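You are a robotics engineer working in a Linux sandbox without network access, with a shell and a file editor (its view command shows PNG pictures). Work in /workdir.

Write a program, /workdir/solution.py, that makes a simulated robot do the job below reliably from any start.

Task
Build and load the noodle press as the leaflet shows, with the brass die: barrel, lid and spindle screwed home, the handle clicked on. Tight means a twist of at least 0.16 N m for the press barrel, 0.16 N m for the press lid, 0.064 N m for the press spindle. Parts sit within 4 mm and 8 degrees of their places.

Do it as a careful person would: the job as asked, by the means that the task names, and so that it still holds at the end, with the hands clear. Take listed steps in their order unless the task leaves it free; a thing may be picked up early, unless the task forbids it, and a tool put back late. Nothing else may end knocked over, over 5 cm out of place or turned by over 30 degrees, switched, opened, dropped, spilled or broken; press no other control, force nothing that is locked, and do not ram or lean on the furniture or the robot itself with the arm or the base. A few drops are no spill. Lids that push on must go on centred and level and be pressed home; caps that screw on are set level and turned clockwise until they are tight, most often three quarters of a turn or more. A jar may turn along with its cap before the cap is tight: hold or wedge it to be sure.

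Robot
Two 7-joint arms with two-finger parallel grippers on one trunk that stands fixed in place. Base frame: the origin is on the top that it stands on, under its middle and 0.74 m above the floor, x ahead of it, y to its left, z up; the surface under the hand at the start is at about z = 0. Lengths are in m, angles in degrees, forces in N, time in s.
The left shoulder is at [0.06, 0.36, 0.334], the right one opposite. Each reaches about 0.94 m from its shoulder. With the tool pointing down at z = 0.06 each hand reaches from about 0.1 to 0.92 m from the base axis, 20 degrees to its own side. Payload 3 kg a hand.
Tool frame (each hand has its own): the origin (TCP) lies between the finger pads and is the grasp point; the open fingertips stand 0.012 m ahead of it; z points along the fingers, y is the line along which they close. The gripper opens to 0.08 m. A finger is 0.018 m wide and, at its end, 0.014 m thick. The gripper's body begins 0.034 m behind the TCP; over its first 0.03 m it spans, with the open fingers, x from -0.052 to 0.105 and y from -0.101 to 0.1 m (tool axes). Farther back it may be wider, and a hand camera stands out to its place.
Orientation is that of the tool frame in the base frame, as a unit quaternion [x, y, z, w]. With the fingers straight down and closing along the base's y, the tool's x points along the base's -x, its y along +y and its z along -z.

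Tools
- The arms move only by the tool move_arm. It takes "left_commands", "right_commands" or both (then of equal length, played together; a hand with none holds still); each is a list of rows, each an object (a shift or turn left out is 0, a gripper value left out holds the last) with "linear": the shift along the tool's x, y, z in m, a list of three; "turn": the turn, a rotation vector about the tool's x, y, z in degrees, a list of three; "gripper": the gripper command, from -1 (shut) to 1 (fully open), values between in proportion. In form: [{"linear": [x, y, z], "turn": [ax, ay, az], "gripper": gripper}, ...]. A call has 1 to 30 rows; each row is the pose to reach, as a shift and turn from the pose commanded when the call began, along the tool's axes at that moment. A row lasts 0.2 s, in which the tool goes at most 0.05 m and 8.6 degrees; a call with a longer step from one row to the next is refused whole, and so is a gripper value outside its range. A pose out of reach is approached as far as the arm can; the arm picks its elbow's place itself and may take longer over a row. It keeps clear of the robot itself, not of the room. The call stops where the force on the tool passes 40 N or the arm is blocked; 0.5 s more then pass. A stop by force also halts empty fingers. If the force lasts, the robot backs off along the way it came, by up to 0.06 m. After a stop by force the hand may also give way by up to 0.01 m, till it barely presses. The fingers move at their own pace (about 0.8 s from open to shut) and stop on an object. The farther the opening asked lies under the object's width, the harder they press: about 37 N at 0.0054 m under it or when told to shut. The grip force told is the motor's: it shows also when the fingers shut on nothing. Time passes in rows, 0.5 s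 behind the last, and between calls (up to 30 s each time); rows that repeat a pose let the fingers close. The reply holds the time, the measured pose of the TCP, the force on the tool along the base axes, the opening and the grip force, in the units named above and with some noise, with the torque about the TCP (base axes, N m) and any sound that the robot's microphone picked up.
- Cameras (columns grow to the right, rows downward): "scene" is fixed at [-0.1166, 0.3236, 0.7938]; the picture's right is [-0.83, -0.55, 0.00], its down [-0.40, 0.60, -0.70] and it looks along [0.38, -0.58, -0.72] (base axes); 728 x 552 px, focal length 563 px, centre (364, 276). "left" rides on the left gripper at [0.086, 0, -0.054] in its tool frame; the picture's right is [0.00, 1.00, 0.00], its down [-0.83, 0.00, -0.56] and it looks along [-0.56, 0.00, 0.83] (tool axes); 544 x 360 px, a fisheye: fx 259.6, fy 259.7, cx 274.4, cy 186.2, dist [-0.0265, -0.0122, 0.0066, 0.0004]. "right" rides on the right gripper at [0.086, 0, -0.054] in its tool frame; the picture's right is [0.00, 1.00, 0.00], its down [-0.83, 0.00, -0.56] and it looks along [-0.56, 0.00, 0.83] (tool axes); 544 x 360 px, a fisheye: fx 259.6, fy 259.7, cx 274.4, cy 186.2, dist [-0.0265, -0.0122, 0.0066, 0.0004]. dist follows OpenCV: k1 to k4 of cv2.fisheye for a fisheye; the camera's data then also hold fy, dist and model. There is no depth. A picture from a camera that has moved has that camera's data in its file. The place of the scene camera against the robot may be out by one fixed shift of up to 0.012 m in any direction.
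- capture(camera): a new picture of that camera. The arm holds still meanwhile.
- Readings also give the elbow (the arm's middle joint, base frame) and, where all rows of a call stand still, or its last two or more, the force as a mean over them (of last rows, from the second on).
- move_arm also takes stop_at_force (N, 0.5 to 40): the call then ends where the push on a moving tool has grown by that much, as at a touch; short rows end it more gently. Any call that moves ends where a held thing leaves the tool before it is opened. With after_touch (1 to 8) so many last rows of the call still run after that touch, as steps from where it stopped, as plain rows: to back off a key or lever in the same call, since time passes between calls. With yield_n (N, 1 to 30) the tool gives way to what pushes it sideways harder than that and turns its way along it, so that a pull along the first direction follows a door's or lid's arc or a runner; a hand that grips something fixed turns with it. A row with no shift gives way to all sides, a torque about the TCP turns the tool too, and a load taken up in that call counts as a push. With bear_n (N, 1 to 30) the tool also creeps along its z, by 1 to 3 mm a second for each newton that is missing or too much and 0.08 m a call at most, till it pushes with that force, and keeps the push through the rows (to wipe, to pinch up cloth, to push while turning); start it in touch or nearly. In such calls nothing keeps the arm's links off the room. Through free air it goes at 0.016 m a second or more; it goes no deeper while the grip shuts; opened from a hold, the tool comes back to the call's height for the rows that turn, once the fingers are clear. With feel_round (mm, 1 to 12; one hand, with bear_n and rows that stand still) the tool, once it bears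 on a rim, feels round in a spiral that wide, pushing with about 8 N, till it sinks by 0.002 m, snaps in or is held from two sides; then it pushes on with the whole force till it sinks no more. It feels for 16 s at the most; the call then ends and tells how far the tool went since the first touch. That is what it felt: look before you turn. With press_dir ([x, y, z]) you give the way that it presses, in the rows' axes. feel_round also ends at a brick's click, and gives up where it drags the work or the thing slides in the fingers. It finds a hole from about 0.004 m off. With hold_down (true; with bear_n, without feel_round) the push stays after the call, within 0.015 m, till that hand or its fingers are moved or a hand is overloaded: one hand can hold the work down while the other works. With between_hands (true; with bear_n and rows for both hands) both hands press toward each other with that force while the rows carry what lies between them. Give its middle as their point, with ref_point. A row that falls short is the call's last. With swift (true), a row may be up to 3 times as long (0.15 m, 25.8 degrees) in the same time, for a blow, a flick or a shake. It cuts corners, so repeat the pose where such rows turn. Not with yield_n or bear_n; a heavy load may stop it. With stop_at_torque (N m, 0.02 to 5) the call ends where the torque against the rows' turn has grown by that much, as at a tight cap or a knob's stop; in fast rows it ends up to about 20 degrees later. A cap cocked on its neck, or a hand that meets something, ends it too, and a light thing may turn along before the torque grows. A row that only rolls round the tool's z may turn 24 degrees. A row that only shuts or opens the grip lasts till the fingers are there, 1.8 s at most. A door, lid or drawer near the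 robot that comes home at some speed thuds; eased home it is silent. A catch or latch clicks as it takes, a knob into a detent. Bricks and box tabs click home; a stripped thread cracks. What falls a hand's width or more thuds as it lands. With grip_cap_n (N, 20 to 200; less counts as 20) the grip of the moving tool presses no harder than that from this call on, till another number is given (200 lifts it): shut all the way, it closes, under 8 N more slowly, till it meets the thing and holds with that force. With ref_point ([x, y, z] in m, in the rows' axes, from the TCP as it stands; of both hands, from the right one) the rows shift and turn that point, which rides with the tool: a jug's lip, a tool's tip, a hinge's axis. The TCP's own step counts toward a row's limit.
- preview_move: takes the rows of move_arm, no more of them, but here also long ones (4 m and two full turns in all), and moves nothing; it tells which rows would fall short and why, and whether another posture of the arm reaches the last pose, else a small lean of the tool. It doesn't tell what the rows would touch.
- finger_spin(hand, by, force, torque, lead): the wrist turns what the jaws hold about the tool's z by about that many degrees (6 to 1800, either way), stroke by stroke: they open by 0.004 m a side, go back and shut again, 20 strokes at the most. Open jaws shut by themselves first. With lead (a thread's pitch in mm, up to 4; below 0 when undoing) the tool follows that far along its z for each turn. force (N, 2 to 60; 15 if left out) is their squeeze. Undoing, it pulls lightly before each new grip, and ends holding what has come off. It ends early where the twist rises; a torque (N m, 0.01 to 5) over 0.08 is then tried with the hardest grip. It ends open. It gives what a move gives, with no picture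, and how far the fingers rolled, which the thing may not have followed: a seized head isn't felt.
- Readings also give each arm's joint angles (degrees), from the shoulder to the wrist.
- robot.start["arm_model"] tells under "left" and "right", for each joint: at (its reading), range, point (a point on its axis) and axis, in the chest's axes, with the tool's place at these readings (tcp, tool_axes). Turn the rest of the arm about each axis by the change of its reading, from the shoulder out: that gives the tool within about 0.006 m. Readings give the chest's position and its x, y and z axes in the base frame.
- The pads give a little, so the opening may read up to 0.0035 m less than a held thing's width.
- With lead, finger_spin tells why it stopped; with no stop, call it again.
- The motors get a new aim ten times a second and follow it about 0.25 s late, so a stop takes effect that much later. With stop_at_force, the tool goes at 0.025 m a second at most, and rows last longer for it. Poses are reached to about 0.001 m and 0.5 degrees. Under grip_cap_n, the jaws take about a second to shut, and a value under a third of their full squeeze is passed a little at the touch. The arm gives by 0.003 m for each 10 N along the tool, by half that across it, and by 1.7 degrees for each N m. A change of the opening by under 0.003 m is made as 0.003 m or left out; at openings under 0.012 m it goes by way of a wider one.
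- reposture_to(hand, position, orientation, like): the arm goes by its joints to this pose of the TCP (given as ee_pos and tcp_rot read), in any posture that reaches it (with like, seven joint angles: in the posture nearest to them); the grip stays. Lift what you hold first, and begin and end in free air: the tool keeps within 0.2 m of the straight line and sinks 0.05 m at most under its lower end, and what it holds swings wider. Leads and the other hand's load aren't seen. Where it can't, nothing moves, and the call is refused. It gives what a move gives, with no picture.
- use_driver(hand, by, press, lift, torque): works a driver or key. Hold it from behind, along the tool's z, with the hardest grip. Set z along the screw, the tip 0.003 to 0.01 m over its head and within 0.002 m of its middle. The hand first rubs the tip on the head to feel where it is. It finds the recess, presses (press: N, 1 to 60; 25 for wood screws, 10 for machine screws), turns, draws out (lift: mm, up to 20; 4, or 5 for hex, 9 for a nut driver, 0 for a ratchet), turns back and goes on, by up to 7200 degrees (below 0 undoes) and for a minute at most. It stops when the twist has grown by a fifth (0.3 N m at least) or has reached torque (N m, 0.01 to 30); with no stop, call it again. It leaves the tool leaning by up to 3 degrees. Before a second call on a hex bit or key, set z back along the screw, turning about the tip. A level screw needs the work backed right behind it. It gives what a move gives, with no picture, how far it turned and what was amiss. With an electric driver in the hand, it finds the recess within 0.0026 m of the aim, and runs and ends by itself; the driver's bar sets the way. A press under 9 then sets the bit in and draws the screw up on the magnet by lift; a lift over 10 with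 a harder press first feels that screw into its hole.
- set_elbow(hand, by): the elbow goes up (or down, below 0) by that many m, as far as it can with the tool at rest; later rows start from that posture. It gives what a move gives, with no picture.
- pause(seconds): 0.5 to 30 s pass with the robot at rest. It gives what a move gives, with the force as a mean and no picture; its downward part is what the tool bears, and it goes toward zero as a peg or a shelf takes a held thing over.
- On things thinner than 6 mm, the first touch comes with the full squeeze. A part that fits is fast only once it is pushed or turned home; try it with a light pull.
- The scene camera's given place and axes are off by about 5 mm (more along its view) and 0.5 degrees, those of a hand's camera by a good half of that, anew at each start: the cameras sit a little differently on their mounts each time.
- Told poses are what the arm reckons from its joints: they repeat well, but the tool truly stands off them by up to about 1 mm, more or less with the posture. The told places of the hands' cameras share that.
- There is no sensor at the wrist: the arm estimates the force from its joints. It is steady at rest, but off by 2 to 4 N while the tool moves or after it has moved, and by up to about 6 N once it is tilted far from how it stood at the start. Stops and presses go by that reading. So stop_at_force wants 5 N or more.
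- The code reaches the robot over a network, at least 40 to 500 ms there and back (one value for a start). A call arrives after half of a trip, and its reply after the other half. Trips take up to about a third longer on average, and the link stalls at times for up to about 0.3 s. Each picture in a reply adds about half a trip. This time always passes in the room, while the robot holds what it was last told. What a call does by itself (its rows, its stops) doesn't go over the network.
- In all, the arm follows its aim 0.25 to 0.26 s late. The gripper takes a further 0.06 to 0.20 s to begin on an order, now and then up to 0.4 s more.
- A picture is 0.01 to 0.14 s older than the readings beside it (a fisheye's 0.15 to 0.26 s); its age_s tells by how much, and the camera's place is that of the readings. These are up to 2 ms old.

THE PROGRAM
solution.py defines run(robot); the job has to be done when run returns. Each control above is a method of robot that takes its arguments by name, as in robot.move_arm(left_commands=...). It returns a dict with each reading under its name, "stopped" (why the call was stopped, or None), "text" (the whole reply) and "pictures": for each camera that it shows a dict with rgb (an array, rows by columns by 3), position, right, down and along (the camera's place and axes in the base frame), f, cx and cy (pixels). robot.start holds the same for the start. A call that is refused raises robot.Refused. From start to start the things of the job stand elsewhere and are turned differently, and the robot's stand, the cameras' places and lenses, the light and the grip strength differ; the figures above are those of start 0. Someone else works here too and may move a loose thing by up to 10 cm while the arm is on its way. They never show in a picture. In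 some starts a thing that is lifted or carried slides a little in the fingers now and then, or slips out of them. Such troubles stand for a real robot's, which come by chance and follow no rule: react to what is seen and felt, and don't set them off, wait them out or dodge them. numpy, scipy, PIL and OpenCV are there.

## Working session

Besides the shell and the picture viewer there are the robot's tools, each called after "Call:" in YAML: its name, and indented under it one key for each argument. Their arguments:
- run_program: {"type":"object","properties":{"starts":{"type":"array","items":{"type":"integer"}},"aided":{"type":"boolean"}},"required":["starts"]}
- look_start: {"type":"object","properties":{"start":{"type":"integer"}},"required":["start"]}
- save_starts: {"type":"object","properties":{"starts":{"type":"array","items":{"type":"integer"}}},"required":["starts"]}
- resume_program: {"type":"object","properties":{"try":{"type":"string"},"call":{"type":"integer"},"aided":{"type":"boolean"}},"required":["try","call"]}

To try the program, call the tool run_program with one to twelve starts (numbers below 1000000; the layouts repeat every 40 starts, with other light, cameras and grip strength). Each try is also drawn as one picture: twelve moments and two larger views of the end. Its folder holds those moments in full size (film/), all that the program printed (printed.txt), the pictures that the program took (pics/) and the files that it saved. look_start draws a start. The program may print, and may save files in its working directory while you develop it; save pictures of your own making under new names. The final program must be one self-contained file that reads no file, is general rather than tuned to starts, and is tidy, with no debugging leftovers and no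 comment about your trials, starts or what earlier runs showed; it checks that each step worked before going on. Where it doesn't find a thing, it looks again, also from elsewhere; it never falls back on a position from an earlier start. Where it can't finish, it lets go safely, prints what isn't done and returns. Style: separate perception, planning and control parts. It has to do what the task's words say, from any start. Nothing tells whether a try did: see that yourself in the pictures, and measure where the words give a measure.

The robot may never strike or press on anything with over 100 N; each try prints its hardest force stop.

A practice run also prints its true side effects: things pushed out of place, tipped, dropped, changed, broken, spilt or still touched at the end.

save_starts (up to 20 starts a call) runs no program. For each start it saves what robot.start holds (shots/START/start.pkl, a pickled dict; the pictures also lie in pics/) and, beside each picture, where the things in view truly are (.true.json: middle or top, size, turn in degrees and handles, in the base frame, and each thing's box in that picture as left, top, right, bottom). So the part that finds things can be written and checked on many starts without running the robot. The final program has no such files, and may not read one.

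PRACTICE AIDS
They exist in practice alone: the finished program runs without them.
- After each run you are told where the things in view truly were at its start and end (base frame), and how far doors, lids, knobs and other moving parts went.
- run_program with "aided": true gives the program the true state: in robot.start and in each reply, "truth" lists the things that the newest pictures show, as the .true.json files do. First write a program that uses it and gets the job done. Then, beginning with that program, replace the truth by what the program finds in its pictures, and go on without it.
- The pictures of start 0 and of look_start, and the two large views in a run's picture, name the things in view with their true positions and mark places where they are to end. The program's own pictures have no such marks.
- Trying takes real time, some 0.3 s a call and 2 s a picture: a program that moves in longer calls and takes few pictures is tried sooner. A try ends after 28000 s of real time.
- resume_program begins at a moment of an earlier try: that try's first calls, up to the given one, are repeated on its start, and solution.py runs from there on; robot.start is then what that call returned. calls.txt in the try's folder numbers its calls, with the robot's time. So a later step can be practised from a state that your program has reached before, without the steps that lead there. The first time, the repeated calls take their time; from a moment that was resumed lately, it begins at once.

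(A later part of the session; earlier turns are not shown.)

```bash
cd /workdir && cat src/c_plan.py
```

```text
# =============================================================================================
# Planning
# =============================================================================================

class Kinematics:
    """One arm's forward and inverse kinematics, for stacks of poses, from the robot's model."""

    def __init__(self, start, name):
        model, chest = start["arm_model"][name], np.array(start["chest position"])
        self.side = 1 if name == "left" else -1
        self.at, self.limits = np.array(model["at"]), np.array(model["range"])
        self.points = np.array(model["point"]) + chest
        self.axes = unit(np.array(model["axis"]))
        self.tool = frame(np.array(model["tcp"]) + chest,
                          Rotation.from_matrix(np.array(model["tool_axes"]).T).as_matrix())
        self.shoulder = self.points[0]
        across = self.shoulder * (1, -1, 1)
        self.other_shoulder = Cone(tuple(across - 0.148 * Y), tuple(across + 0.148 * Y), 0.08, 0.08)

    def chain(self, joints):
        """The tool's poses, and a point on and the direction of every joint's axis."""
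        pose = np.tile(np.eye(4), (len(joints), 1, 1))
        points, axes = [], []
        for angle, point, axis in zip((joints - self.at).T, self.points, self.axes):
            points.append(pose[:, :3, :3] @ point + pose[:, :3, 3])
            axes.append(pose[:, :3, :3] @ axis)
            step = np.tile(np.eye(4), (len(joints), 1, 1))
            step[:, :3, :3] = turn(angle[:, None] * axis, 1.0)
            step[:, :3, 3] = point - step[:, :3, :3] @ point
            pose = pose @ step
        return pose @ self.tool, np.stack(points, 1), np.stack(axes, 1)

    def tools(self, joints):
        return self.chain(np.asarray(joints))[0]

    def solve(self, targets):
        """Joint angles with the elbow up, and how far (degrees) they keep from their limits.

        The margin is below zero where a target is out of reach.
        """
        bearing = heading(targets[:, :3, 3] - self.shoulder)
        yaw = heading(np.cross(targets[:, :3, 1], UP))
        joints = np.tile([0.0, 10.0, 0.0, 125.0, 0.0, 45.0, 0.0], (len(targets), 1))
        joints[:, 0] = -self.side * bearing
        middle = self.limits[6].mean()
        joints[:, 6] = middle + wrap(self.side * (yaw - bearing) - middle)
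        for _ in range(22):
            tool, points, axes = self.chain(joints)
            twist = targets[:, :3, :3] @ np.swapaxes(tool[:, :3, :3], 1, 2)
            error = np.hstack([targets[:, :3, 3] - tool[:, :3, 3],
                               0.2 * Rotation.from_matrix(twist).as_rotvec()])
            levers = np.cross(axes, tool[:, None, :3, 3] - points)
            jacobian = np.concatenate([levers, 0.2 * axes], axis=2)
            drift = np.zeros_like(joints)
            drift[:, 2] = -0.5 * np.radians(joints[:, 2])
            gram = np.swapaxes(jacobian, 1, 2) @ jacobian + 1e-5 * np.eye(6)
            wanted = error - np.einsum("nji,nj->ni", jacobian, drift)
            step = drift + (jacobian @ np.linalg.solve(gram, wanted[..., None]))[..., 0]
            joints = np.clip(joints + np.clip(np.degrees(step), -20, 20), *self.limits.T)
        margin = np.minimum(joints - self.limits[:, 0], self.limits[:, 1] - joints)
        margin[:, 3] = np.minimum(3 * margin[:, 3], joints[:, 3] - 40)
        return joints, np.where(np.linalg.norm(error, axis=1) < 1e-3, margin.min(axis=1), -1.0)

    def posture(self, target):
        return self.solve(target[None])[0][0]

    def links(self, joints):
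        """Points along the upper arm, the forearm and the wrist."""
        tool, points, _ = self.chain(joints)
        wrist = tool[:, :3, 3] - 0.207 * tool[:, :3, 2]
        shoulder, elbow, forearm_end = points[:, 0], points[:, 3], points[:, 5]
        along = [shoulder + t * (elbow - shoulder) for t in (0, 0.33, 0.67, 1)]
        along += [elbow + t * (forearm_end - elbow) for t in (0.25, 0.5, 0.75, 1)]
        return np.stack(along + [wrist], 1)

    def forearm(self, joints, sags):
        """Points along the forearm and in the bulge at the left of its end, with the elbow let down
        to either side by these angles."""
        tool, points, axes = self.chain(joints)
        shoulder, elbow, wrist, along = points[:, 0], points[:, 3], points[:, 5], tool[:, :3, 2]
        found = []
        for sag in sags:
            span, axis = (np.einsum("nij,nj->ni", turn(unit(wrist - shoulder), sag), each)
                          for each in (elbow - wrist, self.side * axes[:, 4]))
            aside = unit(np.cross(along, axis))
            end = tool[:, :3, 3] - 0.207 * along + 0.088 * np.cross(aside, along)
            found += [end + t * span for t in np.linspace(0, 1, 6)]
            found += [end + t * span + 0.06 * aside for t in (0, 0.2)]
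        return np.stack(found, 1)

    def passing_room(self, joints):
        """How wide of the other arm's shoulder the wrist passes on its way up from these postures."""
        wrist = self.links(joints)[:, -2:]
        wrist[..., 2] = self.shoulder[2]
        return self.other_shoulder.clearance(wrist).min(axis=1)


HAND_BODY = np.vstack([
    box_points((-0.018, 0.018), np.linspace(-0.1, 0.1, 15), (-0.034,)),
    box_points((-0.009, 0, 0.009), (-0.014, 0, 0.014), (-0.034,)),
    box_points((-0.023, 0.023), np.linspace(-0.102, 0.102, 9), (-0.06, -0.11)),
    box_points((0.0,), (-0.102, 0.102), (-0.034, -0.06, -0.085, -0.14)),
    box_points((-0.053, -0.035), (-0.018, 0, 0.018), (-0.043, -0.063, -0.083)),
    box_points((0.075,), (-0.017, 0, 0.017), (-0.058, -0.08)),
    box_points((0.094,), (-0.017, 0, 0.017), (-0.047, -0.083)),
    box_points((0.109,), (-0.017, 0, 0.017), (-0.068,)),
    box_points((0.04, 0.058), (-0.008, 0.008), (-0.075,)),
    drum(0.046, -0.19, -0.11).surface(rings=3, around=10),
])
LINK_RADIUS = 0.065
CAMERA_PLACE, CAMERA_SIGHT = np.array([0.086, 0, -0.054]), np.array([-0.56, 0, 0.83])


def finger_points(opening):
    """Points on the outside of both fingers, in the tool's frame."""
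    finger = np.vstack([box_points((-0.009, 0, 0.009), (0.0, 0.014), (FINGERTIP, 0.0)),
                        box_points((-0.011, 0.011), (0.021, 0.027), (-0.014, -0.024))])
    finger[:, 1] += opening / 2
    return np.vstack([finger, finger * (1, -1, 1)])


def hand_points(opening):
    return np.vstack([HAND_BODY, finger_points(opening)])


class Scene:
    """What is known of the table: the robot's own feet, the things of the job, and clutter."""

    WALL = 0.775   # how far ahead the table ends

    def __init__(self, shoulders):
        self.fixed = [drum(0.052, 0, 0.045), Cone((0.012, 0, 0.04), (-0.15, 0, 0.9), 0.036, 0.036),
                      Cone((-0.1, 0, 0.095), (0.072, 0, 0.095), 0.034, 0.034)]
        for x, y, _ in shoulders:
            self.fixed += [drum(0.092, 0, 0.16, at=(x, y)), drum(0.08, 0.16, 0.42, at=(x, y))]
        self.guards = [drum(0.107, 0.05, 0.16, at=(x, y)) for x, y, _ in shoulders]
        self.things = {}
        self.press = ["stand"]
        self.clutter = None

    def without(self, name):
        scene = copy(self)
        scene.things = {other: pose for other, pose in self.things.items() if other != name}
        return scene

    def on_axis(self, height, yaw=0.0):
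        """An upright pose on the press's axis."""
        return frame((*self.things["stand"][:2, 3], height), turn(UP, yaw))

    def mount(self, name, pose):
        """Note that a part now sits on the press, as high and turned as in `pose`."""
        height = PARTS[name].home if name == "dough" else pose[2, 3]
        self.things[name] = self.on_axis(height, heading(pose[:3, 0]))
        self.press.append(name)

    def cones(self, names):
        return [cone for name in names if name in self.things
                for cone in cones_of(name, self.things[name])]

    def clearance(self, points, without=(), guarded=True):
        """For each group of points, the room to the nearest obstacle other than the table.  The
        guards are the berth that the robot gives its own feet."""
        cones = self.fixed + self.guards * guarded
        cones += self.cones(name for name in self.things if name not in without)
        if self.clutter is None:
            unknown = points[..., 2] - Clutter.TALLEST
        else:
            unknown = self.clutter.clearance(points)
        unknown = np.minimum(unknown, self.WALL - points[..., 0])
        return np.minimum(clearance_from(cones, points), unknown.min(axis=-1))


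@dataclass(frozen=True)
class Part:
    """How a part is held and where it goes.  The last heights are those of its underside."""
    width: float        # between the fingers
    bare: float         # the length of its lower end that the fingers leave free
    middles: tuple      # where along its axis it may be taken when it lies on its side
    wobble: float       # the tilt from which it still settles upright on the table
    rim: float          # where it would catch on the rim of what takes it
    seat: float         # where the hand lets go of it
    home: float         # where it ends
    push: float         # the force with which it is set in
    pitch: float = 0.0  # of its thread, in millimetres
    torque: float = 0.0

    @property
    def thread(self):
        """The turn that takes it from its seat home."""
        return 360 * 1000 * (self.seat - self.home) / self.pitch


PARTS = {
    "die": Part(0.044, 0.006, (0.007,), 35, 0.072, 0.067, 0.067, 10),
    "barrel": Part(0.051, 0.063, (0.074, 0.058, 0.042), 8, 0.081, 0.068, 0.062, 7, 3, 0.4),
    "dough": Part(0.040, 0.046, (0.042, 0.030), 4, 0.154, 0.110, 0.081, 6),
    "piston": Part(0.044, 0.011, (0.013,), 25, 0.154, 0.144, 0.141, 10),
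    "lid": Part(0.058, 0.008, (0.015,), 25, 0.154, 0.149, 0.143, 7, 3, 0.4),
    "spindle": Part(0.020, 0.068, (0.079,), 0, 0.180, 0.179, 0.167, 6, 4, 0.2),
    "handle": Part(0.026, 0.004, (), 42, 0.267, 0.254, 0.253, 14),
}
HANDLE_YAW = 90.0
GRIP_WIDTH = 0.02    # of the handle's grips, by which it is taken where its hub can't be
STARTING_TURN = 150
STUB_SLIDE = 0.027   # how much lower the spindle hangs by its stub than by its hexagon


@dataclass
class Grasp:
    arm: object
    name: str
    tool: np.ndarray
    in_hand: np.ndarray
    width: float
    opening: float
    cost: float
    view: View = None   # of the part in the fingers, before it was lifted
    dangles: bool = False   # whether the spindle has slid down until the fingers caught its stub

    @property
    def steady(self):
        """Whether the part can be pushed into its place without swivelling between the pads."""
        offset = abs(self.in_hand[:3, 3] @ self.in_hand[:3, 0])
        return self.name != "handle" or offset < (0.04 if abs(self.in_hand[1, 2]) > 0.9 else 0.015)

    @property
    def style(self):
        """What all grasps share that hold a part in the same way but for a turn about its axis."""
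        axis, place = self.in_hand[:3, 2], self.in_hand[:3, 3]
        return (self.arm.name, self.name, *np.rint(20 * axis), *np.rint(500 * place))


@dataclass
class Transfer:
    """One grasp and where it takes the part: onto the press, or to another pose on the table."""
    grasp: Grasp
    goal: np.ndarray
    rest: np.ndarray = None   # how it then comes to lie, if on the table


@dataclass
class Shove:
    """A shift of a part along the table, with the fingertips behind it or on its top."""
    arm: object
    tool: np.ndarray
    shift: np.ndarray
    on_top: bool


class Planner:
    """Chooses arms, grasps, viewpoints and routes that keep clear of everything in the scene."""

    LEAST_ROOM = 0.003
    LEAST_MARGIN = 4.0
    HOVER = 0.06
    SHOVE_OPENING = 0.018
    HEIGHTS = np.arange(0.03, 0.43, 0.01)
    OPEN = np.array([0.42, 0.2])   # a place where the left arm has room all round

    def __init__(self, scene, arms):
        self.scene, self.arms = scene, arms
        self.failures = []   # poses at which taking or shoving a part has not worked
        self.barred = {arm: [] for arm in arms}   # tool poses that an arm has found no way to

    def doubt(self, pose):
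        return sum(2 * alike(pose, failure, 0.012, 20) for failure in self.failures)

    @staticmethod
    def burden(arm):
        """The points of the hand and of what it holds, and the name of that."""
        points, grasp = hand_points(arm.gap), arm.grasp
        if grasp is None:
            return points, ()
        return np.vstack([points, apply(grasp.in_hand, surface_of(grasp.name))]), (grasp.name,)

    def room(self, arm, tools, joints, points, without=()):
        """At each pose: the room around these points of the hand and around the arm, and the
        height of the lowest of them."""
        points, links = apply(tools, points), arm.kinematics.links(joints)[:, 5:]
        hand, rest = (np.minimum(self.scene.clearance(each, without),
                                 clearance_from([arm.kinematics.other_shoulder], each))
                      for each in (points, links))
        return (np.min([hand, rest - LINK_RADIUS + 0.02, self.elbow_room(arm, joints, (0,))], axis=0),
                np.minimum(points[..., 2].min(axis=1), links[..., 2].min(axis=1) - LINK_RADIUS))

    def elbow_room(self, arm, joints, sags=(-55, -30, 0, 30, 55)):
        """The room between the forearm and the press, wherever the arm may put its elbow."""
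        forearm = arm.kinematics.forearm(joints, sags)
        return clearance_from(self.scene.cones(self.scene.press), forearm) - LINK_RADIUS - 0.01

    def rate(self, arm, tools, points, without=(), hover=HOVER, lengthwise=False):
        """The cost of working at each pose and of coming to it, from above or along the fingers;
        infinite where unfit."""
        costs = np.full(len(tools), np.inf)
        placed = apply(tools, points)
        fit = np.flatnonzero((placed[..., 2].min(axis=1) > 0.0015)
                             & (self.scene.clearance(placed, without) > self.LEAST_ROOM))
        if len(fit):
            back = -tools[fit, :3, 2] if lengthwise else UP
            stages = np.concatenate([tools[fit], shifted(tools[fit], hover * back)])
            joints, margin = arm.kinematics.solve(stages)
            room, lowest = self.room(arm, stages, joints, points, without)
            margin, room, lowest = (values.reshape(2, -1).min(axis=0)
                                    for values in (margin, room, lowest))
            lean = np.arccos(np.clip(-tools[fit, 2, 2], -1, 1))
            elbow, wrist = joints[:len(fit), [3, 6]].T
            cost = (0.012 / np.clip(room, 1e-4, 0.03) + 12 / np.clip(margin, 0.01, 30)
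                    + np.abs(wrist + 45) / 500 + np.maximum(elbow - 145, 0) / 50 + lean * (1 + lean))
            cost += np.clip(3 - arm.kinematics.passing_room(joints[:len(fit)]) / 0.03, 0, 1.5)
            cost += np.clip(1 - self.elbow_room(arm, joints[:len(fit)]) / 0.03, 0, 1.5)
            good = (room > self.LEAST_ROOM) & (margin > self.LEAST_MARGIN) & (lowest > 0.0015)
< truncated lines 313-354 >
...yle, the best first."""
        by_grip = name == "handle" and (by_grip or pose[2, 2] < 0.7)
        found, width = [], GRIP_WIDTH if by_grip else PARTS[name].width
        for spare in spares:
            opening = min(width + spare, 0.08)
            tools = np.array(self.grip_poses(pose, step) if by_grip else self.grasp_poses(name, pose, step))
            lowest = apply(tools, finger_points(opening))[..., 2].min(axis=1)
            tools[:, 2, 3] += np.maximum(0.0025 - lowest, 0)
            tools = tools[clearance_from(cones_of(name, pose), apply(tools, HAND_BODY)) > 0.001]
            doubts = [self.doubt(tool) + 50 * by_grip * distance(tool, pose) for tool in tools]
            for arm in self.arms:
                costs = self.rate(arm, tools, hand_points(opening), (name,)) + 0.012 / spare + doubts
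                found += [Grasp(arm, name, tool, np.linalg.inv(tool) @ pose, width, opening, cost)
                          for tool, cost in zip(tools, costs) if np.isfinite(cost)]
        styles = {}
        for grasp in sorted(found, key=lambda grasp: grasp.cost):
            styles.setdefault(grasp.style, grasp)
        return list(styles.values())

    def seat(self, grasp):
        """The best pose on the press for a part that is held this way, and its cost."""
        name, part, yaws = grasp.name, PARTS[grasp.name], np.arange(0, 360, 15)
        poses = np.array([self.scene.on_axis(part.seat, yaw) for yaw in yaws])
        tools = poses @ np.linalg.inv(grasp.in_hand)
        costs = self.rate(grasp.arm, tools, hand_points(grasp.width + 0.012), [*self.scene.press, name],
                          hover=part.rim - part.seat + 0.03)
        press = self.scene.cones(self.scene.press)
        costs[clearance_from(press, apply(tools, finger_points(grasp.width))) < 0.0002] = np.inf
        costs[clearance_from(press, apply(tools, HAND_BODY)) < 0.005] = np.inf
        if name == "spindle":
            costs = np.max([np.roll(costs, ahead) for ahead in range(STARTING_TURN // 15 + 2)], 0)
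        if name == "handle":
            costs += np.abs(wrap(yaws - HANDLE_YAW, 180)) / 30
        return poses[np.argmin(costs)], costs.min()

    def from_above(self, name, arms):
        """An arm and an upright tool pose for it that takes a part where it sits on the press."""
        pose = self.scene.things[name]
        height = max(pose[2, 3], PARTS[name].rim - 0.04) + PARTS[name].bare + FINGERTIP
        yaws = heading(pose[:3, 0]) + np.arange(0, 360, 180 if name == "handle" else 15)
        choices = []
        for rank, arm in enumerate(arms):
            tools = np.array([frame(self.scene.on_axis(height)[:3, 3], hand_axes(yaw)) for yaw in yaws])
            costs = self.rate(arm, tools, hand_points(0.08), self.scene.press, hover=0.05)
            costs += 0.5 * rank + np.array([angle_between(tool, arm.aim) for tool in tools]) / 1000
            choices.append((costs.min(), rank, arm, tools[np.argmin(costs)]))
        cost, _, arm, tool = min(choices)
        if not np.isfinite(cost):
            raise Trouble(f"neither hand gets at the {name} on the press")
        return arm, tool

    def straight_to_press(self, grasps):
        """The best transfer with one of these grasps that ends on the press, or None."""
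        best, least = None, np.inf
        for grasp in grasps:
            if grasp.steady and grasp.cost + 0.8 < least:
                goal, cost = self.seat(grasp)
                if grasp.cost + cost < least:
                    best, least = Transfer(grasp, goal), grasp.cost + cost
        return best

    def spots(self, name, near, count=8):
        """Places on the bare table with much room around them, the best first."""
        places = box_points(np.arange(0.16, 0.56, 0.02), np.arange(-0.5, 0.51, 0.02), (0.008,))
        places = places[self.scene.clutter.bare(places)]
        room = self.scene.clearance(places[:, None], (name,))
        merit = np.where(room > 0.045, np.minimum(room, 0.13), -np.inf)
        merit -= 0.04 * np.linalg.norm(places - near, axis=1)
        chosen = []
        while len(chosen) < count and np.isfinite(merit.max()):
            chosen.append(places[np.argmax(merit)])
            merit[np.linalg.norm(places - chosen[-1], axis=1) < 0.09] = -np.inf
        return chosen

    def attitudes(self, grasp):
        """Ways to tip the held part and let go, each as: how many quarter turns from upright it
        then rests, its axes when let go, its axes at rest, and a cost."""
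        name, pose = grasp.name, grasp.tool @ grasp.in_hand
        pivot = pose[:3, 0] if name == "handle" else grasp.tool[:3, 1]
        now = np.degrees(np.arctan2(np.cross(UP, pose[:3, 2]) @ pivot, pose[2, 2]))
        for rest in KINDS[name].rests:
            wobble = PARTS[name].wobble if rest == 0 or name == "handle" else 6
            for angle in {wrap(rest), wrap(-rest)}:
                swing = wrap(angle - now)
                if abs(swing) < 100 and rest < abs(now) + 20:
                    for short in np.unique(np.linspace(0, wobble * (abs(swing) > 45), 4)):
                        yield (round(rest / 90), turn(pivot, swing - np.sign(swing) * short)
                               @ pose[:3, :3], turn(pivot, swing) @ pose[:3, :3], short / 15)

    def lay_downs(self, grasp, spots):
        """Fit ways to set the held part on these spots, each as: its quarter turns from upright,
        a cost, its pose when let go, and its pose at rest."""
        name, yaws, ways = grasp.name, range(0, 360, 30), []
        points = np.vstack([hand_points(grasp.opening), apply(grasp.in_hand, surface_of(name))])
        for quarters, held, settled, penalty in self.attitudes(grasp):
            poses = np.array([on_table(name, turn(UP, yaw) @ held, spot)
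                              for spot in spots for yaw in yaws])
            tools = poses @ np.linalg.inv(grasp.in_hand)
            drop = max(0.003 - apply(tools[0], hand_points(grasp.opening))[:, 2].min(), 0)
            if drop > 0.0006 * PARTS[name].wobble:
                continue
            costs = self.rate(grasp.arm, shifted(tools, (drop + 0.002) * UP), points, (name,))
            for index, row in enumerate(costs.reshape(len(spots), -1)):
                pose = shifted(poses[index * len(yaws) + np.argmin(row)], drop * UP)
                rest = on_table(name, pose[:3, :3] @ held.T @ settled, spots[index])
                ways.append((quarters, row.min() + penalty + 100 * drop + 0.1 * index, pose, rest))
        return sorted((way for way in ways if np.isfinite(way[1])), key=lambda way: way[:2])

    def way_down(self, grasp):
        """Where to lay a long part that can't be stood up again, foot first, to take it anew."""
        name, arm = grasp.name, grasp.arm
        slanted = [hand_axes(yaw, lean) @ grasp.in_hand[:3, :3]
                   for yaw in range(0, 360, 30) for lean in range(-60, 61, 15)]
        poses = np.array([on_table(name, axes, spot) for spot in self.spots(name, arm.aim[:3, 3])
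                          for axes in slanted if 0 < axes[2, 2] < 0.6]).reshape(-1, 4, 4)
        tools = shifted(poses @ np.linalg.inv(grasp.in_hand), 0.002 * UP)
        costs = self.rate(arm, tools, *self.burden(arm)) if len(tools) else []
        ways = [Transfer(grasp, poses[index], resting(
                    name, KINDS[name].rests[0], heading(poses[index, :3, 2]) + 90,
                    middle_of(name, poses[index])))
                for index in np.argsort(costs)[:16] if np.isfinite(costs[index])]
        if not ways:
            raise Trouble(f"there is no place to lay the {name} down")
        return next((way for way in ways if self.straight_to_press(
            self.grasps(name, way.rest, spares=(0.018,)))), ways[0])

    def sweeps(self, name, shifts, without=()):
        """Which of these shifts a part can make from where it is without running into anything."""
        skin = apply(self.scene.things[name], surface_of(name))
        stages = np.linspace(0 * shifts, shifts, 9)[:, :, None]
        room = self.scene.clearance(skin + stages, (name, *without), guarded=False)
        return np.all(room > np.minimum(room[0] - 0.003, 0.002), axis=0)

    def transfer(self, name):
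        """The next move that brings a part on toward the press, or None if it can't be taken."""
        pose = self.scene.things[name]
        if pose[2, 3] < 0.05 and not self.sweeps(name, 0.1 * UP[None], ("block", "saucer"))[0]:
            return None
        spots = self.spots(name, pose[:3, 3])
        passes = [{}, {"step": 5, "spares": (0.007,)}]
        for options in passes + [{"step": 5, "spares": (0.01,), "by_grip": True}] * (name == "handle"):
            grasps = self.grasps(name, pose, **options)
            direct = self.straight_to_press(grasps)
            if direct:
                return direct
            ways = [(quarters, grasp.cost + cost, Transfer(grasp, goal, rest))
                    for grasp in grasps[:16]
                    for quarters, cost, goal, rest in self.lay_downs(grasp, spots)[:6]]
            for quarters, _, transfer in sorted(ways, key=lambda way: way[:2])[:12]:
                if 0 < quarters < round(tilt_of(pose) / 90) or self.straight_to_press(
                        self.grasps(name, transfer.rest, spares=(0.018,))):
                    return transfer
        return None

    def shoves(self, name, shift):
        """Yields each arm's best way to give a part this shift, with its cost."""
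        pose, way = self.scene.things[name], unit(shift)
        skin, points = apply(pose, surface_of(name)), hand_points(self.SHOVE_OPENING)
        top = np.append(middle_of(name, pose)[:2], skin[:, 2].max())
        swings, leans = box_points(range(0, 360, 30), (0, 20, -20, 35, -35, 46, -50, 55), (0,))[:, :2].T
        above = np.array([frame(top, hand_axes(heading(way) + swing, lean)) @ frame(-FINGERTIP * UP)
                          for swing, lean in zip(swings, leans)])
        fingers = apply(above, finger_points(self.SHOVE_OPENING))
        above[:, 2, 3] += top[2] - fingers[..., 2].min(axis=1)
        backward = (skin @ way).min() - (fingers @ way).max(axis=1) - 0.006
        behind = shifted(above, np.outer(backward, way) - 0.6 * top[2] * UP)
        askew = 0.7 * (swings % 180 > 0) + 0.8 * (swings % 90 > 0)
        in_the_way = clearance_from(cones_of(name, pose), apply(behind, points)) < 0.003
        rolls = 45 < tilt_of(pose) < 135 and abs(way @ pose[:3, 2]) < 0.95
        tools = np.concatenate([behind, above])
        doubts = np.concatenate([np.where(in_the_way, np.inf, askew), askew + (9 if rolls else 2)])
        for arm in self.arms:
            costs = doubts + sum(self.rate(arm, shifted(tools, share * shift), points, (name,),
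                                           lengthwise=True) for share in (0, 0.5, 1)) / 1.5
            best = np.argmin(costs)
            yield costs[best], Shove(arm, tools[best], shift, best >= len(behind))

    def shove(self, name):
        """How to get a hemmed-in part into the open, in a way that has not been tried here."""
        pose = self.scene.things[name]
        lengthwise = heading(pose[:3, 2 if tilt_of(pose) > 45 else 0])
        shifts = np.array([reach * level(lengthwise + swing)
                           for swing in range(0, 360, 30) for reach in (0.035, 0.065, 0.1)])
        shifts = shifts[self.sweeps(name, shifts)]
        attempts = [frame(pose[:3, 3], turn(UP, heading(shift))) for shift in shifts]
        outlooks = []
        for shift, attempt in zip(shifts, attempts):
            after = shifted(pose, shift)
            room = self.scene.clearance(apply(after, surface_of(name)), (name,))
            grasps = self.grasps(name, after, spares=(0.018,))
            outlooks.append((grasps[0].cost if grasps else 10) - 30 * min(room, 0.05)
                            + 2 * self.doubt(attempt))
        best, least = None, np.inf
        for index in np.argsort(outlooks):
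            if outlooks[index] + 2 < least:
                for cost, shove in self.shoves(name, shifts[index]):
                    if outlooks[index] + cost < least:
                        best, least = (shove, attempts[index]), outlooks[index] + cost
        if best is None:
            raise Trouble(f"the {name} can't be taken where it lies")
        self.failures.append(best[1])
        return best[0]

    def ascent(self, arm, pose, slants):
        """The postures on a straight way up from a pose, at each of HEIGHTS or as high as the arm
        gets.  The way slants out toward the open, by the first of `slants` that gets it up."""
        rises = np.maximum(self.HEIGHTS - pose[2, 3], 0)[:, None]
        outward = unit(np.append(self.OPEN * (1, arm.side) - pose[:2, 3], 0))
        best, highest = None, -np.inf
        for slant in slants:
            tools = shifted(np.tile(pose, (len(rises), 1, 1)), rises * (UP + slant * outward))
            joints, margin = arm.kinematics.solve(tools)
            room, _ = self.room(arm, tools, joints, *self.burden(arm))
            free = np.cumprod((margin > 1) & (room > min(room[0] - 0.001, self.LEAST_ROOM))).sum()
            if free and tools[free - 1, 2, 3] > highest + 0.03:
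                best, highest = joints[np.minimum(np.arange(len(joints)), free - 1)], tools[free - 1, 2, 3]
            if highest > 0.24:
                break
        return best

    def route(self, arm, goal, slants):
        """Up, across and down to `goal`, as low as is safe: the postures that begin and end the
        way across, or None if there is no free way."""
        firsts, lasts = self.ascent(arm, arm.aim, slants), self.ascent(arm, goal, slants)
        if lasts is None:
            return None
        if firsts is None or np.abs(firsts[0] - arm.joints)[[4, 6]].max() > 150:
            firsts = [arm.joints] * len(lasts)
        best, most = None, -np.inf
        for first, last in zip(firsts[::3], lasts[::3]):
            joints = np.linspace(first, last, 24)
            room = np.min([*self.room(arm, arm.kinematics.tools(joints), joints, *self.burden(arm)),
                           self.elbow_room(arm, joints)], axis=0)
            wanted = min(0.03, room[0] - 0.002, room[-1] - 0.002)
            score = min(room.min() - wanted, 0) + min(room.min() - 0.02, 0)
            if score > most + 1e-4 and room.min() > min(room[0] - 0.001, self.LEAST_ROOM):
                best, most = (first, last), score
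            if score == 0:
                break
        return best

    def staging(self, arm, pose):
        """A pose high up in the open, if possible near this one and turned like it."""
        places = np.linspace((*pose[:2, 3], 0.4), (*self.OPEN * (1, arm.side), 0.4), 5)
        tools = np.array([frame(place, axes) for axes in (pose[:3, :3], hand_axes(0)) for place in places])
        costs = self.rate(arm, tools, *self.burden(arm), hover=0.0)
        return tools[np.argmin(costs + np.arange(len(tools)) / 5)]
```

```bash
cd /workdir && sed -n 310,358p src/c_plan.py
```

```text
            cost += np.clip(3 - arm.kinematics.passing_room(joints[:len(fit)]) / 0.03, 0, 1.5)
            cost += np.clip(1 - self.elbow_room(arm, joints[:len(fit)]) / 0.03, 0, 1.5)
            good = (room > self.LEAST_ROOM) & (margin > self.LEAST_MARGIN) & (lowest > 0.0015)
            costs[fit[good]] = cost[good]
        for pose in self.barred[arm]:
            costs += 3 * ((np.linalg.norm(tools[:, :3, 3] - pose[:3, 3], axis=1) < 0.08)
                          & (np.sum(tools[:, :3, :3] * pose[:3, :3], axis=(1, 2)) > 2.8))
        return costs

    def viewpoint(self, arm, target, reach, yaw, lean=0.0, spread=180):
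        """The fit pose nearest to this yaw and lean whose camera sees `target` from `reach` away."""
        choices = np.array([(swing, tip) for swing in range(-spread, spread + 1, 15)
                            for tip in (0, -15, 15, -30, 30)])
        tools = np.array([frame(target, hand_axes(yaw + swing, lean + tip))
                          @ frame(-CAMERA_PLACE - reach * CAMERA_SIGHT) for swing, tip in choices])
        costs = self.rate(arm, tools, hand_points(arm.gap), hover=0.01)
        costs += np.abs(choices) @ (1 / 60, 1 / 12)
        return tools[np.argmin(costs)] if np.isfinite(costs.min()) else None

    def grip_poses(self, pose, step):
        """Tool poses that take the handle by one of its grips."""
        bar = pose[:3, 0]
        return [frame(apply(pose, (along, 0, 0.0125)), turn(bar, roll) @ hand_axes(heading(way * bar), lean))
                for along in (0.03, -0.03, 0.06, -0.06) for way in (1, -1) for roll in (0, 10, -10)
                for lean in range(-40, 41, step + 5)]

    def grasp_poses(self, name, pose, step):
        """Tool poses that take a part, at every `step` degrees of the hand's yaw and lean."""
        part, axis = PARTS[name], pose[:3, 2]
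        leans = np.arange(-60, 61, step)
        if abs(axis[2]) < 0.7:
            return [frame(apply(pose, along * UP) + lift * UP, hand_axes(heading(axis) + flip, lean))
                    for along in part.middles for flip in (0, 180) for lean in leans
                    for lift in {0, 0.008 * propped(name, pose)}]
        yaws = {"handle": (0, 180), "spindle": range(0, 360, 60)}.get(name, np.arange(0, 360, step))
        poses = []
        for lean in leans[np.abs(leans) <= 45]:
            dip = apply(frame(axes=hand_axes(0, lean)), finger_points(0))[:, 2].min()
            along = part.bare - dip if axis[2] > 0 else min(0.014, KINDS[name].height / 2)
            poses += [frame(apply(pose, along * UP), hand_axes(heading(pose[:3, 0]) + yaw, lean))
                      for yaw in yaws]
        return poses

    def grasps(self, name, pose, step=15, spares=(0.018, 0.010), by_grip=False):
        """The fit grasps on a part at `pose`: the best of each style, the best first."""
        by_grip = name == "handle" and (by_grip or pose[2, 2] < 0.7)
        found, width = [], GRIP_WIDTH if by_grip else PARTS[name].width
        for spare in spares:
            opening = min(width + spare, 0.08)
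```

```bash
cd /workdir && cat src/e_job.py
```

```text
# =============================================================================================
# The job
# =============================================================================================

class Lookout:
    """Takes the cameras where they are needed, and keeps the scene up to date."""

    MOST_LEAN = 3.0
    SWEEPS = ((0.35, 0), (0.45, 40), (0.38, -40))

    def __init__(self, scene, planner, mover):
        self.scene, self.planner, self.mover = scene, planner, mover
        self.finder = Finder(scene)

    def view_from(self, arm, pose):
        self.mover.travel(arm, pose)
        return arm.view()

    def accept(self, name, sighting):
        """Note a sighting if it is good enough."""
        if sighting.score < KINDS[name].least:
            return False
        self.scene.things[name] = sighting.pose
        clutter = self.scene.clutter
        if clutter and clutter.clearance(foot_of(name, sighting.pose)) < 0:
            self.scene.clutter = clutter.without(cones_of(name, sighting.pose))
        return True

    def spot(self, name, chart, expected=None):
        """Look for a part on a chart, and for what it stands in.  Returns whether it was found."""
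        if name in CARRIERS:
            carrier = CARRIERS[name][0]
            self.accept(carrier, self.finder.find(carrier, chart, self.scene.things.get(carrier)))
        return self.accept(name, self.finder.find(name, chart, expected))

    def sweep(self, ahead, swing):
        """Views of the whole table, half of them by each hand."""
        views = []
        for arm in self.mover.ready_first:
            own = [self.view_from(arm, frame((ahead, arm.side * y, 0.36),
                                             hand_axes((swing - 90) * arm.side, -21)))
                   for y in (-0.04, 0.14, 0.32, 0.5)]
            arm.eye.wood = wood_tone(own)
            views += own
        return views

    def survey(self):
        """Find everything on the table, and learn how each camera sits on its hand."""
        views = []
        for sweep in self.SWEEPS:
            views += self.sweep(*sweep)
            chart = Chart(views)
            if all([self.accept(name, self.finder.find(name, chart))
                    for name in KINDS if name not in self.scene.things]):
                break
        if "stand" not in self.scene.things:
            raise Trouble("the stand is not to be seen")
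        self.scene.clutter = Clutter(chart, self.scene.fixed + self.scene.guards + self.scene.cones(KINDS))
        self.calibrate()
        for name, pose in list(self.scene.things.items()):
            if name != "stand":
                self.accept(name, self.finder.settle(name, pose, views))

    def calibrate(self):
        neck, views = apply(self.scene.things["stand"], 0.06 * UP), []
        for arm in self.mover.ready_first:
            for swing, reach in ((-90, 0.155), (0, 0.155), (0, 0.22), (90, 0.155), (45, 0.29)):
                pose = self.planner.viewpoint(arm, neck, reach, swing - 90 * arm.side)
                if pose is not None:
                    views.append(self.view_from(arm, pose))
        self.scene.things["stand"], support = calibrate(self.scene.things["stand"], views)
        if support < 0.3:
            raise Trouble("the cameras can't make out the stand")

    def views_of(self, place, reach, lean):
        """Views of a place from two sides, by the hand that is already out if it can."""
        for arm in self.mover.ready_first:
            poses = [self.planner.viewpoint(arm, place, reach, swing - 60 * arm.side, lean, 45)
                     for swing in (-50, 50)]
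            if all(pose is not None for pose in poses):
                return [self.view_from(arm, pose) for pose in poses]
        return []

    def review(self, chart, near, sought):
        """Look again for the loose things around a place; the sought part may have pushed them."""
        for name in KINDS:
            pose = self.scene.things.get(name)
            if name in (sought, *self.scene.press) or pose is None:
                continue
            if np.linalg.norm((middle_of(name, pose) - near)[:2]) < 0.17:
                sighting = Finder(self.scene.without(sought)).find(name, chart, pose)
                if sighting.score > KINDS[name].lookalike:
                    self.accept(name, sighting)

    def search(self, name, near=None, expected=None):
        """Find a part that is not where it was thought to be, first nearby and then everywhere."""
        views = [] if near is None else self.views_of((*near[:2], 0.0), 0.35, -20)
        if views:
            chart = Chart(views, near, (0.2, 0.2))
            self.review(chart, near, name)
            if self.spot(name, chart, expected):
                return
        if near is not None and self.search_press(name):
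            return
        for sweep in self.SWEEPS:
            views += self.sweep(*sweep)
            if self.spot(name, Chart(views)):
                return
        raise Trouble(f"the {name} is not to be seen")

    def search_press(self, name):
        """Look for a part on the press, in its place or caught on the rim."""
        part = PARTS[name]
        poses = [self.scene.on_axis(height, HANDLE_YAW) for height in (part.home, part.rim)]
        views = self.views_of(middle_of(name, poses[1]), 0.2, 0)
        if not views:
            return False
        best = max((self.finder.on_press(name, pose, views) for pose in poses),
                   key=lambda sighting: sighting.score)
        if name == "dough" and best.score < 0.2 and self.finder.loaded(views[0]):
            best = Sighting(poses[0], 1.0)
        if best.score < 0.2:
            return False
        self.scene.things[name] = best.pose
        if (best.pose[2, 3] < (part.rim + part.seat) / 2 + 0.001
                and (name != "barrel" or tilt_of(best.pose) < self.MOST_LEAN)):
            self.scene.mount(name, best.pose)
        return True

    def confirm(self, arm, name):
        """Look closely for a part where it was last seen.  Returns whether it is still there; if
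        not, it is searched for."""
        before = self.scene.things[name]
        seen = self.spot(name, Chart([arm.view()], middle_of(name, before), (0.12, 0.12)), before)
        now = self.scene.things[name]
        if seen and np.linalg.norm(middle_of(name, now) - middle_of(name, before)) < 0.015:
            return True
        self.search(name, middle_of(name, now), now if seen else None)
        return False

    def askew(self, arm, name):
        """Whether the hand's camera shows a tall part leaning where it has been set on the press."""
        sighting = self.finder.leaning(name, arm.view())
        return sighting.support < 0.2 or tilt_of(sighting.pose) > self.MOST_LEAN

    def at_home(self, arm, name):
        """Whether the hand's camera shows a part all the way down in its place on the press."""
        if name == "dough":
            return self.finder.loaded(arm.view())
        home = self.scene.on_axis(PARTS[name].home, heading(self.scene.things[name][:3, 0]))
        sighting = self.finder.on_press(name, home, [arm.view()])
        return sighting.support > 0.25 and distance(sighting.pose, home) < 0.003


class Handler:
    """Picks parts up, carries them and sets them down."""

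    OFFSETS = [np.zeros(3)] + [radius * level(first + angle) for radius, first in ((0.0018, 0), (0.0032, 30))
                               for angle in (0, 180, 60, 240, 120, 300)]

    def __init__(self, scene, planner, mover, lookout):
        self.scene, self.planner, self.mover, self.lookout = scene, planner, mover, lookout
        self.finder = lookout.finder

    def bring(self, name):
        """Take a part to its place on the press, by way of the table if it has to be regripped."""
        for _ in range(5):
            transfer = self.take(name)
            arm, goal = transfer.grasp.arm, transfer.goal
            if transfer.rest is None:
                self.set_in(arm, goal)
                return
            self.lay_down(arm, goal)
            self.lookout.search(name, goal[:3, 3], transfer.rest)
        raise Trouble(f"the {name} could not be turned upright")

    def take(self, name):
        """Look closely at a part and pick it up.  Returns the transfer that this begins."""
        if name not in self.scene.things:
            self.lookout.search(name)
        for _ in range(6):
            transfer = self.planner.transfer(name)
            if transfer is None:
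                self.shove(name)
                continue
            if self.approach(transfer.grasp):
                self.close_on(transfer.grasp)
                return transfer
        raise Trouble(f"the {name} keeps turning up elsewhere")

    def approach(self, grasp):
        """Hover over a part and look again.  Returns whether the grasp, slightly corrected, still
        holds good."""
        arm, name, planned = grasp.arm, grasp.name, grasp.tool
        self.planner.failures.append(planned)
        self.mover.travel(arm, shifted(planned, Planner.HOVER * UP))
        if not self.lookout.confirm(arm, name):
            return False
        grasp.tool = self.scene.things[name] @ np.linalg.inv(grasp.in_hand)
        if not alike(grasp.tool, planned, 0.005, 6):
            self.planner.failures.pop()
            return False
        return arm.reaches([grasp.tool, shifted(grasp.tool, (Planner.HOVER + 0.02) * UP)])

    def shove(self, name):
        """Shift a part that the fingers can't get around out into the open."""
        shove = self.planner.shove(name)
        arm, tool, place = shove.arm, shove.tool, middle_of(name, self.scene.things[name])
        back = -Planner.HOVER * tool[:3, 2]
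        self.mover.travel(arm, shifted(tool, back + 0.012 * UP))
        arm.open_to(0.08)
        if not self.lookout.confirm(arm, name):
            return
        arm.open_to(Planner.SHOVE_OPENING)
        if shove.on_top:
            arm.ease(shifted(tool, 0.007 * UP))
            if arm.feel(tool[2, 3] - 0.012, 5):
                arm.wipe(shove.shift, 4)
        elif arm.ease(tool):
            arm.ease(shifted(tool, shove.shift))
            arm.move(shifted(arm.aim, -0.005 * unit(shove.shift)))
        arm.move(shifted(arm.aim, back + 0.012 * UP), 0.02)
        self.lookout.search(name, place + shove.shift)

    def close_on(self, grasp):
        """Go down around a part, grip it, see that it sits between the fingers, and lift it."""
        arm, name, pose = grasp.arm, grasp.name, self.scene.things[grasp.name]
        arm.open_to(grasp.opening)
        arm.descend(grasp.tool)
        width, squeeze = grasp.width, 0.0023 + 0.0003 * len(self.planner.failures)
        if not (arm.grip_softly(width, squeeze) if name == "dough" else arm.grip(width)):
            raise Trouble(f"the fingers did not get hold of the {name}")
        closing = grasp.tool[:3, 1]
        pose = shifted(pose, (arm.pose - grasp.tool)[:3, 3] @ closing * closing)
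        tcp, square = arm.pose[:3, 3], unit(np.cross(closing, pose[:3, 2]))
        if pose[2, 2] > 0.9:   # the flat pads straighten a part that leans toward one of them
            pose = frame(tcp, turn(square, np.degrees(closing @ pose[:3, 2]))) @ frame(-tcp) @ pose
        grasp.view = arm.view()
        if name != "dough":
            sighting = self.finder.gripped(name, pose, grasp.view)
            if sighting.support < 0.15 or distance(sighting.pose, pose) > 0.0045:
                raise Trouble(f"the {name} does not sit between the fingers as it should")
        grasp.in_hand, arm.grasp = np.linalg.inv(arm.pose) @ pose, grasp
        arm.rise(0.04)

    def carry(self, arm, goal):
        """Take the held part to a pose.  Returns how it sits in the fingers there."""
        grasp = arm.grasp
        self.mover.travel(arm, goal @ np.linalg.inv(grasp.in_hand))
        self.planner.failures.clear()
        return self.seating(arm)

    def seating(self, arm):
        """The held part's pose in the tool's frame, allowing for how it has slid since the grip."""
        grasp, view = arm.grasp, arm.view()
        slide = self.finder.slide(grasp.name, grasp.in_hand, grasp.view, view)
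        if slide.support < 0.08:
            raise Trouble(f"the {grasp.name} has shifted too far in the fingers")
        in_hand = grasp.in_hand if alike(slide.pose, grasp.in_hand, 0.0008, 1.5) else slide.pose
        if grasp.name == "spindle":
            hanging = self.finder.hanging("spindle", arm.pose @ in_hand, view)
            if hanging.support > 0.25:
                return np.linalg.inv(arm.pose) @ hanging.pose
        return in_hand

    def lay_down(self, arm, goal):
        grasp = arm.grasp
        tool = goal @ np.linalg.inv(self.carry(arm, shifted(goal, 0.04 * UP)))
        arm.move(shifted(tool, 0.01 * UP), 0.01)
        arm.feel(tool[2, 3] - (0 if grasp.name == "dough" else 0.001), 6)
        arm.release(grasp.opening, Planner.HOVER)

    def set_in(self, arm, goal):
        """Lower the held part into its place, feeling for it if it catches on the rim."""
        name, part = arm.grasp.name, PARTS[arm.grasp.name]
        depth = part.rim - part.seat
        beyond = 0 if name in ("dough", "piston") else 0.006
        in_hand = self.carry(arm, shifted(goal, (depth + 0.02 + STUB_SLIDE * (name == "spindle")) * UP))
        for offset in self.OFFSETS:
            seated = shifted(goal, offset) @ np.linalg.inv(in_hand)
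            above = shifted(seated, (depth + 0.004) * UP)
            arm.move_exactly(above)
            arm.feel(seated[2, 3] - beyond, part.push)
            if name == "spindle":
                entered = self.start_thread(arm, above, in_hand)
            else:
                inside = seated[2, 3] + min(depth - 0.002, 0.006)
                if arm.pose[2, 3] > inside and name != "dough" and not offset.any():
                    arm.feel_round(part.push)
                entered = arm.pose[2, 3] < inside
            if entered:
                self.scene.mount(name, goal)
                arm.release(arm.grasp.width + 0.012, 0.05)
                return
            arm.move(shifted(above, 0.012 * UP), 0.01)
            in_hand = self.seating(arm)
        raise Trouble(f"the {name} does not go into its place")

    def start_thread(self, arm, above, in_hand):
        """Turn the spindle by hand, and try with a light pull whether its thread has caught."""
        arm.orbit((arm.pose @ in_hand)[:3, 3], STARTING_TURN, 5)
        low = arm.aim
        if arm.feel(low[2, 3] + 0.006, 7):
            arm.move(low)
            return True
        arm.rise(0.01)
        self.mover.travel(arm, shifted(above, 0.012 * UP))
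        return False

    def let_go(self, arm):
        """Put down whatever the hand holds, by feel, and lift the hand clear."""
        grasp = arm.grasp
        if grasp and arm.holds():
            arm.back_off(0.02)
            goal, beyond = self.scene.things[grasp.name], 0.0
            if grasp.name == "spindle":
                way = self.planner.way_down(grasp)
                goal, beyond, self.scene.things[grasp.name] = way.goal, 0.02, way.rest
            tool = goal @ np.linalg.inv(grasp.in_hand)
            self.mover.travel(arm, shifted(tool, 0.04 * UP))
            arm.feel(tool[2, 3] - beyond, 6, step=0.003)
        arm.open_to(arm.gap + 0.016)
        arm.back_off(np.clip(0.36 - arm.aim[2, 3], 0, Planner.HOVER))


class Job:
    """Builds the press, part by part, and checks every step."""

    ATTEMPTS = 9

    def __init__(self, robot):
        self.link = Link(robot)
        self.arms = [Arm(self.link, name) for name in ("left", "right")]
        self.scene = Scene([arm.kinematics.shoulder for arm in self.arms])
        self.planner = Planner(self.scene, self.arms)
        self.mover = Mover(self.planner, self.arms)
        self.lookout = Lookout(self.scene, self.planner, self.mover)
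        self.handler = Handler(self.scene, self.planner, self.mover, self.lookout)

    def run(self):
        missing = list(PARTS)
        try:
            for arm in self.arms:
                arm.open_to(0.08)
                arm.rise(max(0.36 - arm.aim[2, 3], 0))
            self.lookout.survey()
            while missing:
                self.fit(missing[0])
                del missing[0]
        except Trouble as trouble:
            print(f"Stopped, as {trouble}.")
        self.withdraw()
        print(f"Not fitted: {', '.join(missing)}." if missing else "The press is built and loaded.")

    def withdraw(self):
        for arm in self.arms:
            try:
                if not arm.parked:
                    self.handler.let_go(arm)
                    self.mover.park(arm)
            except Trouble as trouble:
                print(f"The {arm.name} arm stays where it is, as {trouble}.")

    def fit(self, name):
        for attempt in range(self.ATTEMPTS):
            try:
                if attempt:
                    self.recover(name)
                if name not in self.scene.press:
                    self.handler.bring(name)
                self.secure(name)
                return
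            except Trouble as trouble:
                print(f"Trying again, as {trouble}.")
        raise Trouble(f"the {name} could not be fitted")

    def recover(self, name):
        """Free the hand, and find out where the part is now."""
        arm = self.mover.ready_first[0]
        lost_at = arm.pose if arm.grasp and not arm.holds() else None
        if not arm.parked:
            self.handler.let_go(arm)
        last = self.scene.things.get(name) if lost_at is None else lost_at
        if name in self.scene.press:
            self.scene.press.remove(name)
            if self.lookout.search_press(name):
                return
        self.lookout.search(name, None if last is None else last[:3, 3])

    def secure(self, name):
        """Make a part that has been set in fast, and see that it is home."""
        if PARTS[name].pitch:
            self.screw_home(name)
        elif name == "handle":
            self.click_on()
        elif name == "die":
            self.tamp(name)
        if not self.lookout.at_home(self.look_down_on(name), name):
            if PARTS[name].pitch:
                self.unscrew(name)
            elif name == "piston":
                self.tamp(name)
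            raise Trouble(f"the {name} is not all the way home")
        self.scene.things[name][2, 3] = PARTS[name].home

    def look_down_on(self, name):
        """An arm whose camera is over a part on the press."""
        arm = self.mover.ready_first[0]
        if np.linalg.norm((arm.aim - self.scene.things[name])[:2, 3]) > 0.01 or tilt_of(arm.aim) < 140:
            arm, tool = self.planner.from_above(name, self.mover.ready_first)
            self.mover.travel(arm, shifted(tool, 0.05 * UP))
        return arm

    def reach_around(self, name):
        """Put a hand's open fingers around a part that sits on the press.  Returns the arm."""
        arm, tool = self.planner.from_above(name, self.mover.ready_first)
        self.mover.travel(arm, shifted(tool, 0.05 * UP))
        if name == "barrel" and self.lookout.askew(arm, name):
            raise Trouble("the barrel stands askew on the stand")
        arm.open_to(PARTS[name].width + 0.028)
        arm.descend(tool)
        return arm

    def tamp(self, name):
        """Push a part that may stick in its seat down with the fingertips."""
        part = PARTS[name]
        arm, tool = self.planner.from_above(name, self.mover.ready_first)
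        self.mover.travel(arm, shifted(tool, 0.05 * UP))
        arm.open_to(Planner.SHOVE_OPENING)
        down = part.seat + KINDS[name].height + FINGERTIP
        arm.feel(down - 0.003 * (name == "die"), part.push)
        if name == "die" and arm.pose[2, 3] > down + 0.0018:
            arm.feel_round(part.push)
        proud = arm.pose[2, 3] > down + 0.0018
        arm.rise(0.03)
        arm.open_to(part.width + 0.012)
        if proud:
            raise Trouble(f"the {name} stands proud of its seat")

    def leave(self, arm, name):
        arm.release(PARTS[name].width + 0.016, 0.05)

    def screw_home(self, name):
        part, arm = PARTS[name], self.reach_around(name)
        tight = any(arm.spin(0.43 * part.thread, part.pitch, part.torque) for _ in range(3))
        self.leave(arm, name)
        if not tight:
            raise Trouble(f"the {name} does not get tight")

    def unscrew(self, name):
        """Back a part off that has jammed on its thread, and leave it level on its seat."""
        part, arm = PARTS[name], self.reach_around(name)
        arm.spin(-part.thread, -part.pitch, 2 * part.torque)
        arm.feel(arm.aim[2, 3] - 0.006, part.push)
        self.leave(arm, name)

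    def click_on(self):
        """Turn the handle crosswise, press it down, and try it with a light pull."""
        part, pose = PARTS["handle"], self.scene.things["handle"]
        arm = self.reach_around("handle")
        if not arm.grip(part.width):
            raise Trouble("the fingers did not get hold of the handle")
        sighting = self.lookout.finder.on_press("handle", pose, [arm.view()])
        swing = wrap(HANDLE_YAW - heading((sighting.pose if sighting.support > 0.25 else pose)[:3, 0]), 180)
        arm.move(frame(arm.aim[:3, 3], turn(UP, swing) @ arm.aim[:3, :3]))
        pose[:3, :3] = turn(UP, HANDLE_YAW)
        start = arm.aim
        arm.feel(start[2, 3] - 0.02, 32)
        pressed = shifted(start, (arm.pose[2, 3] - start[2, 3]) * UP)
        arm.move(pressed)
        fast = arm.feel(pressed[2, 3] + 0.006, 7)
        arm.move(pressed)
        self.leave(arm, "handle")
        if not fast:
            raise Trouble("the handle did not click on")


def run(robot):
    Job(robot).run()
```

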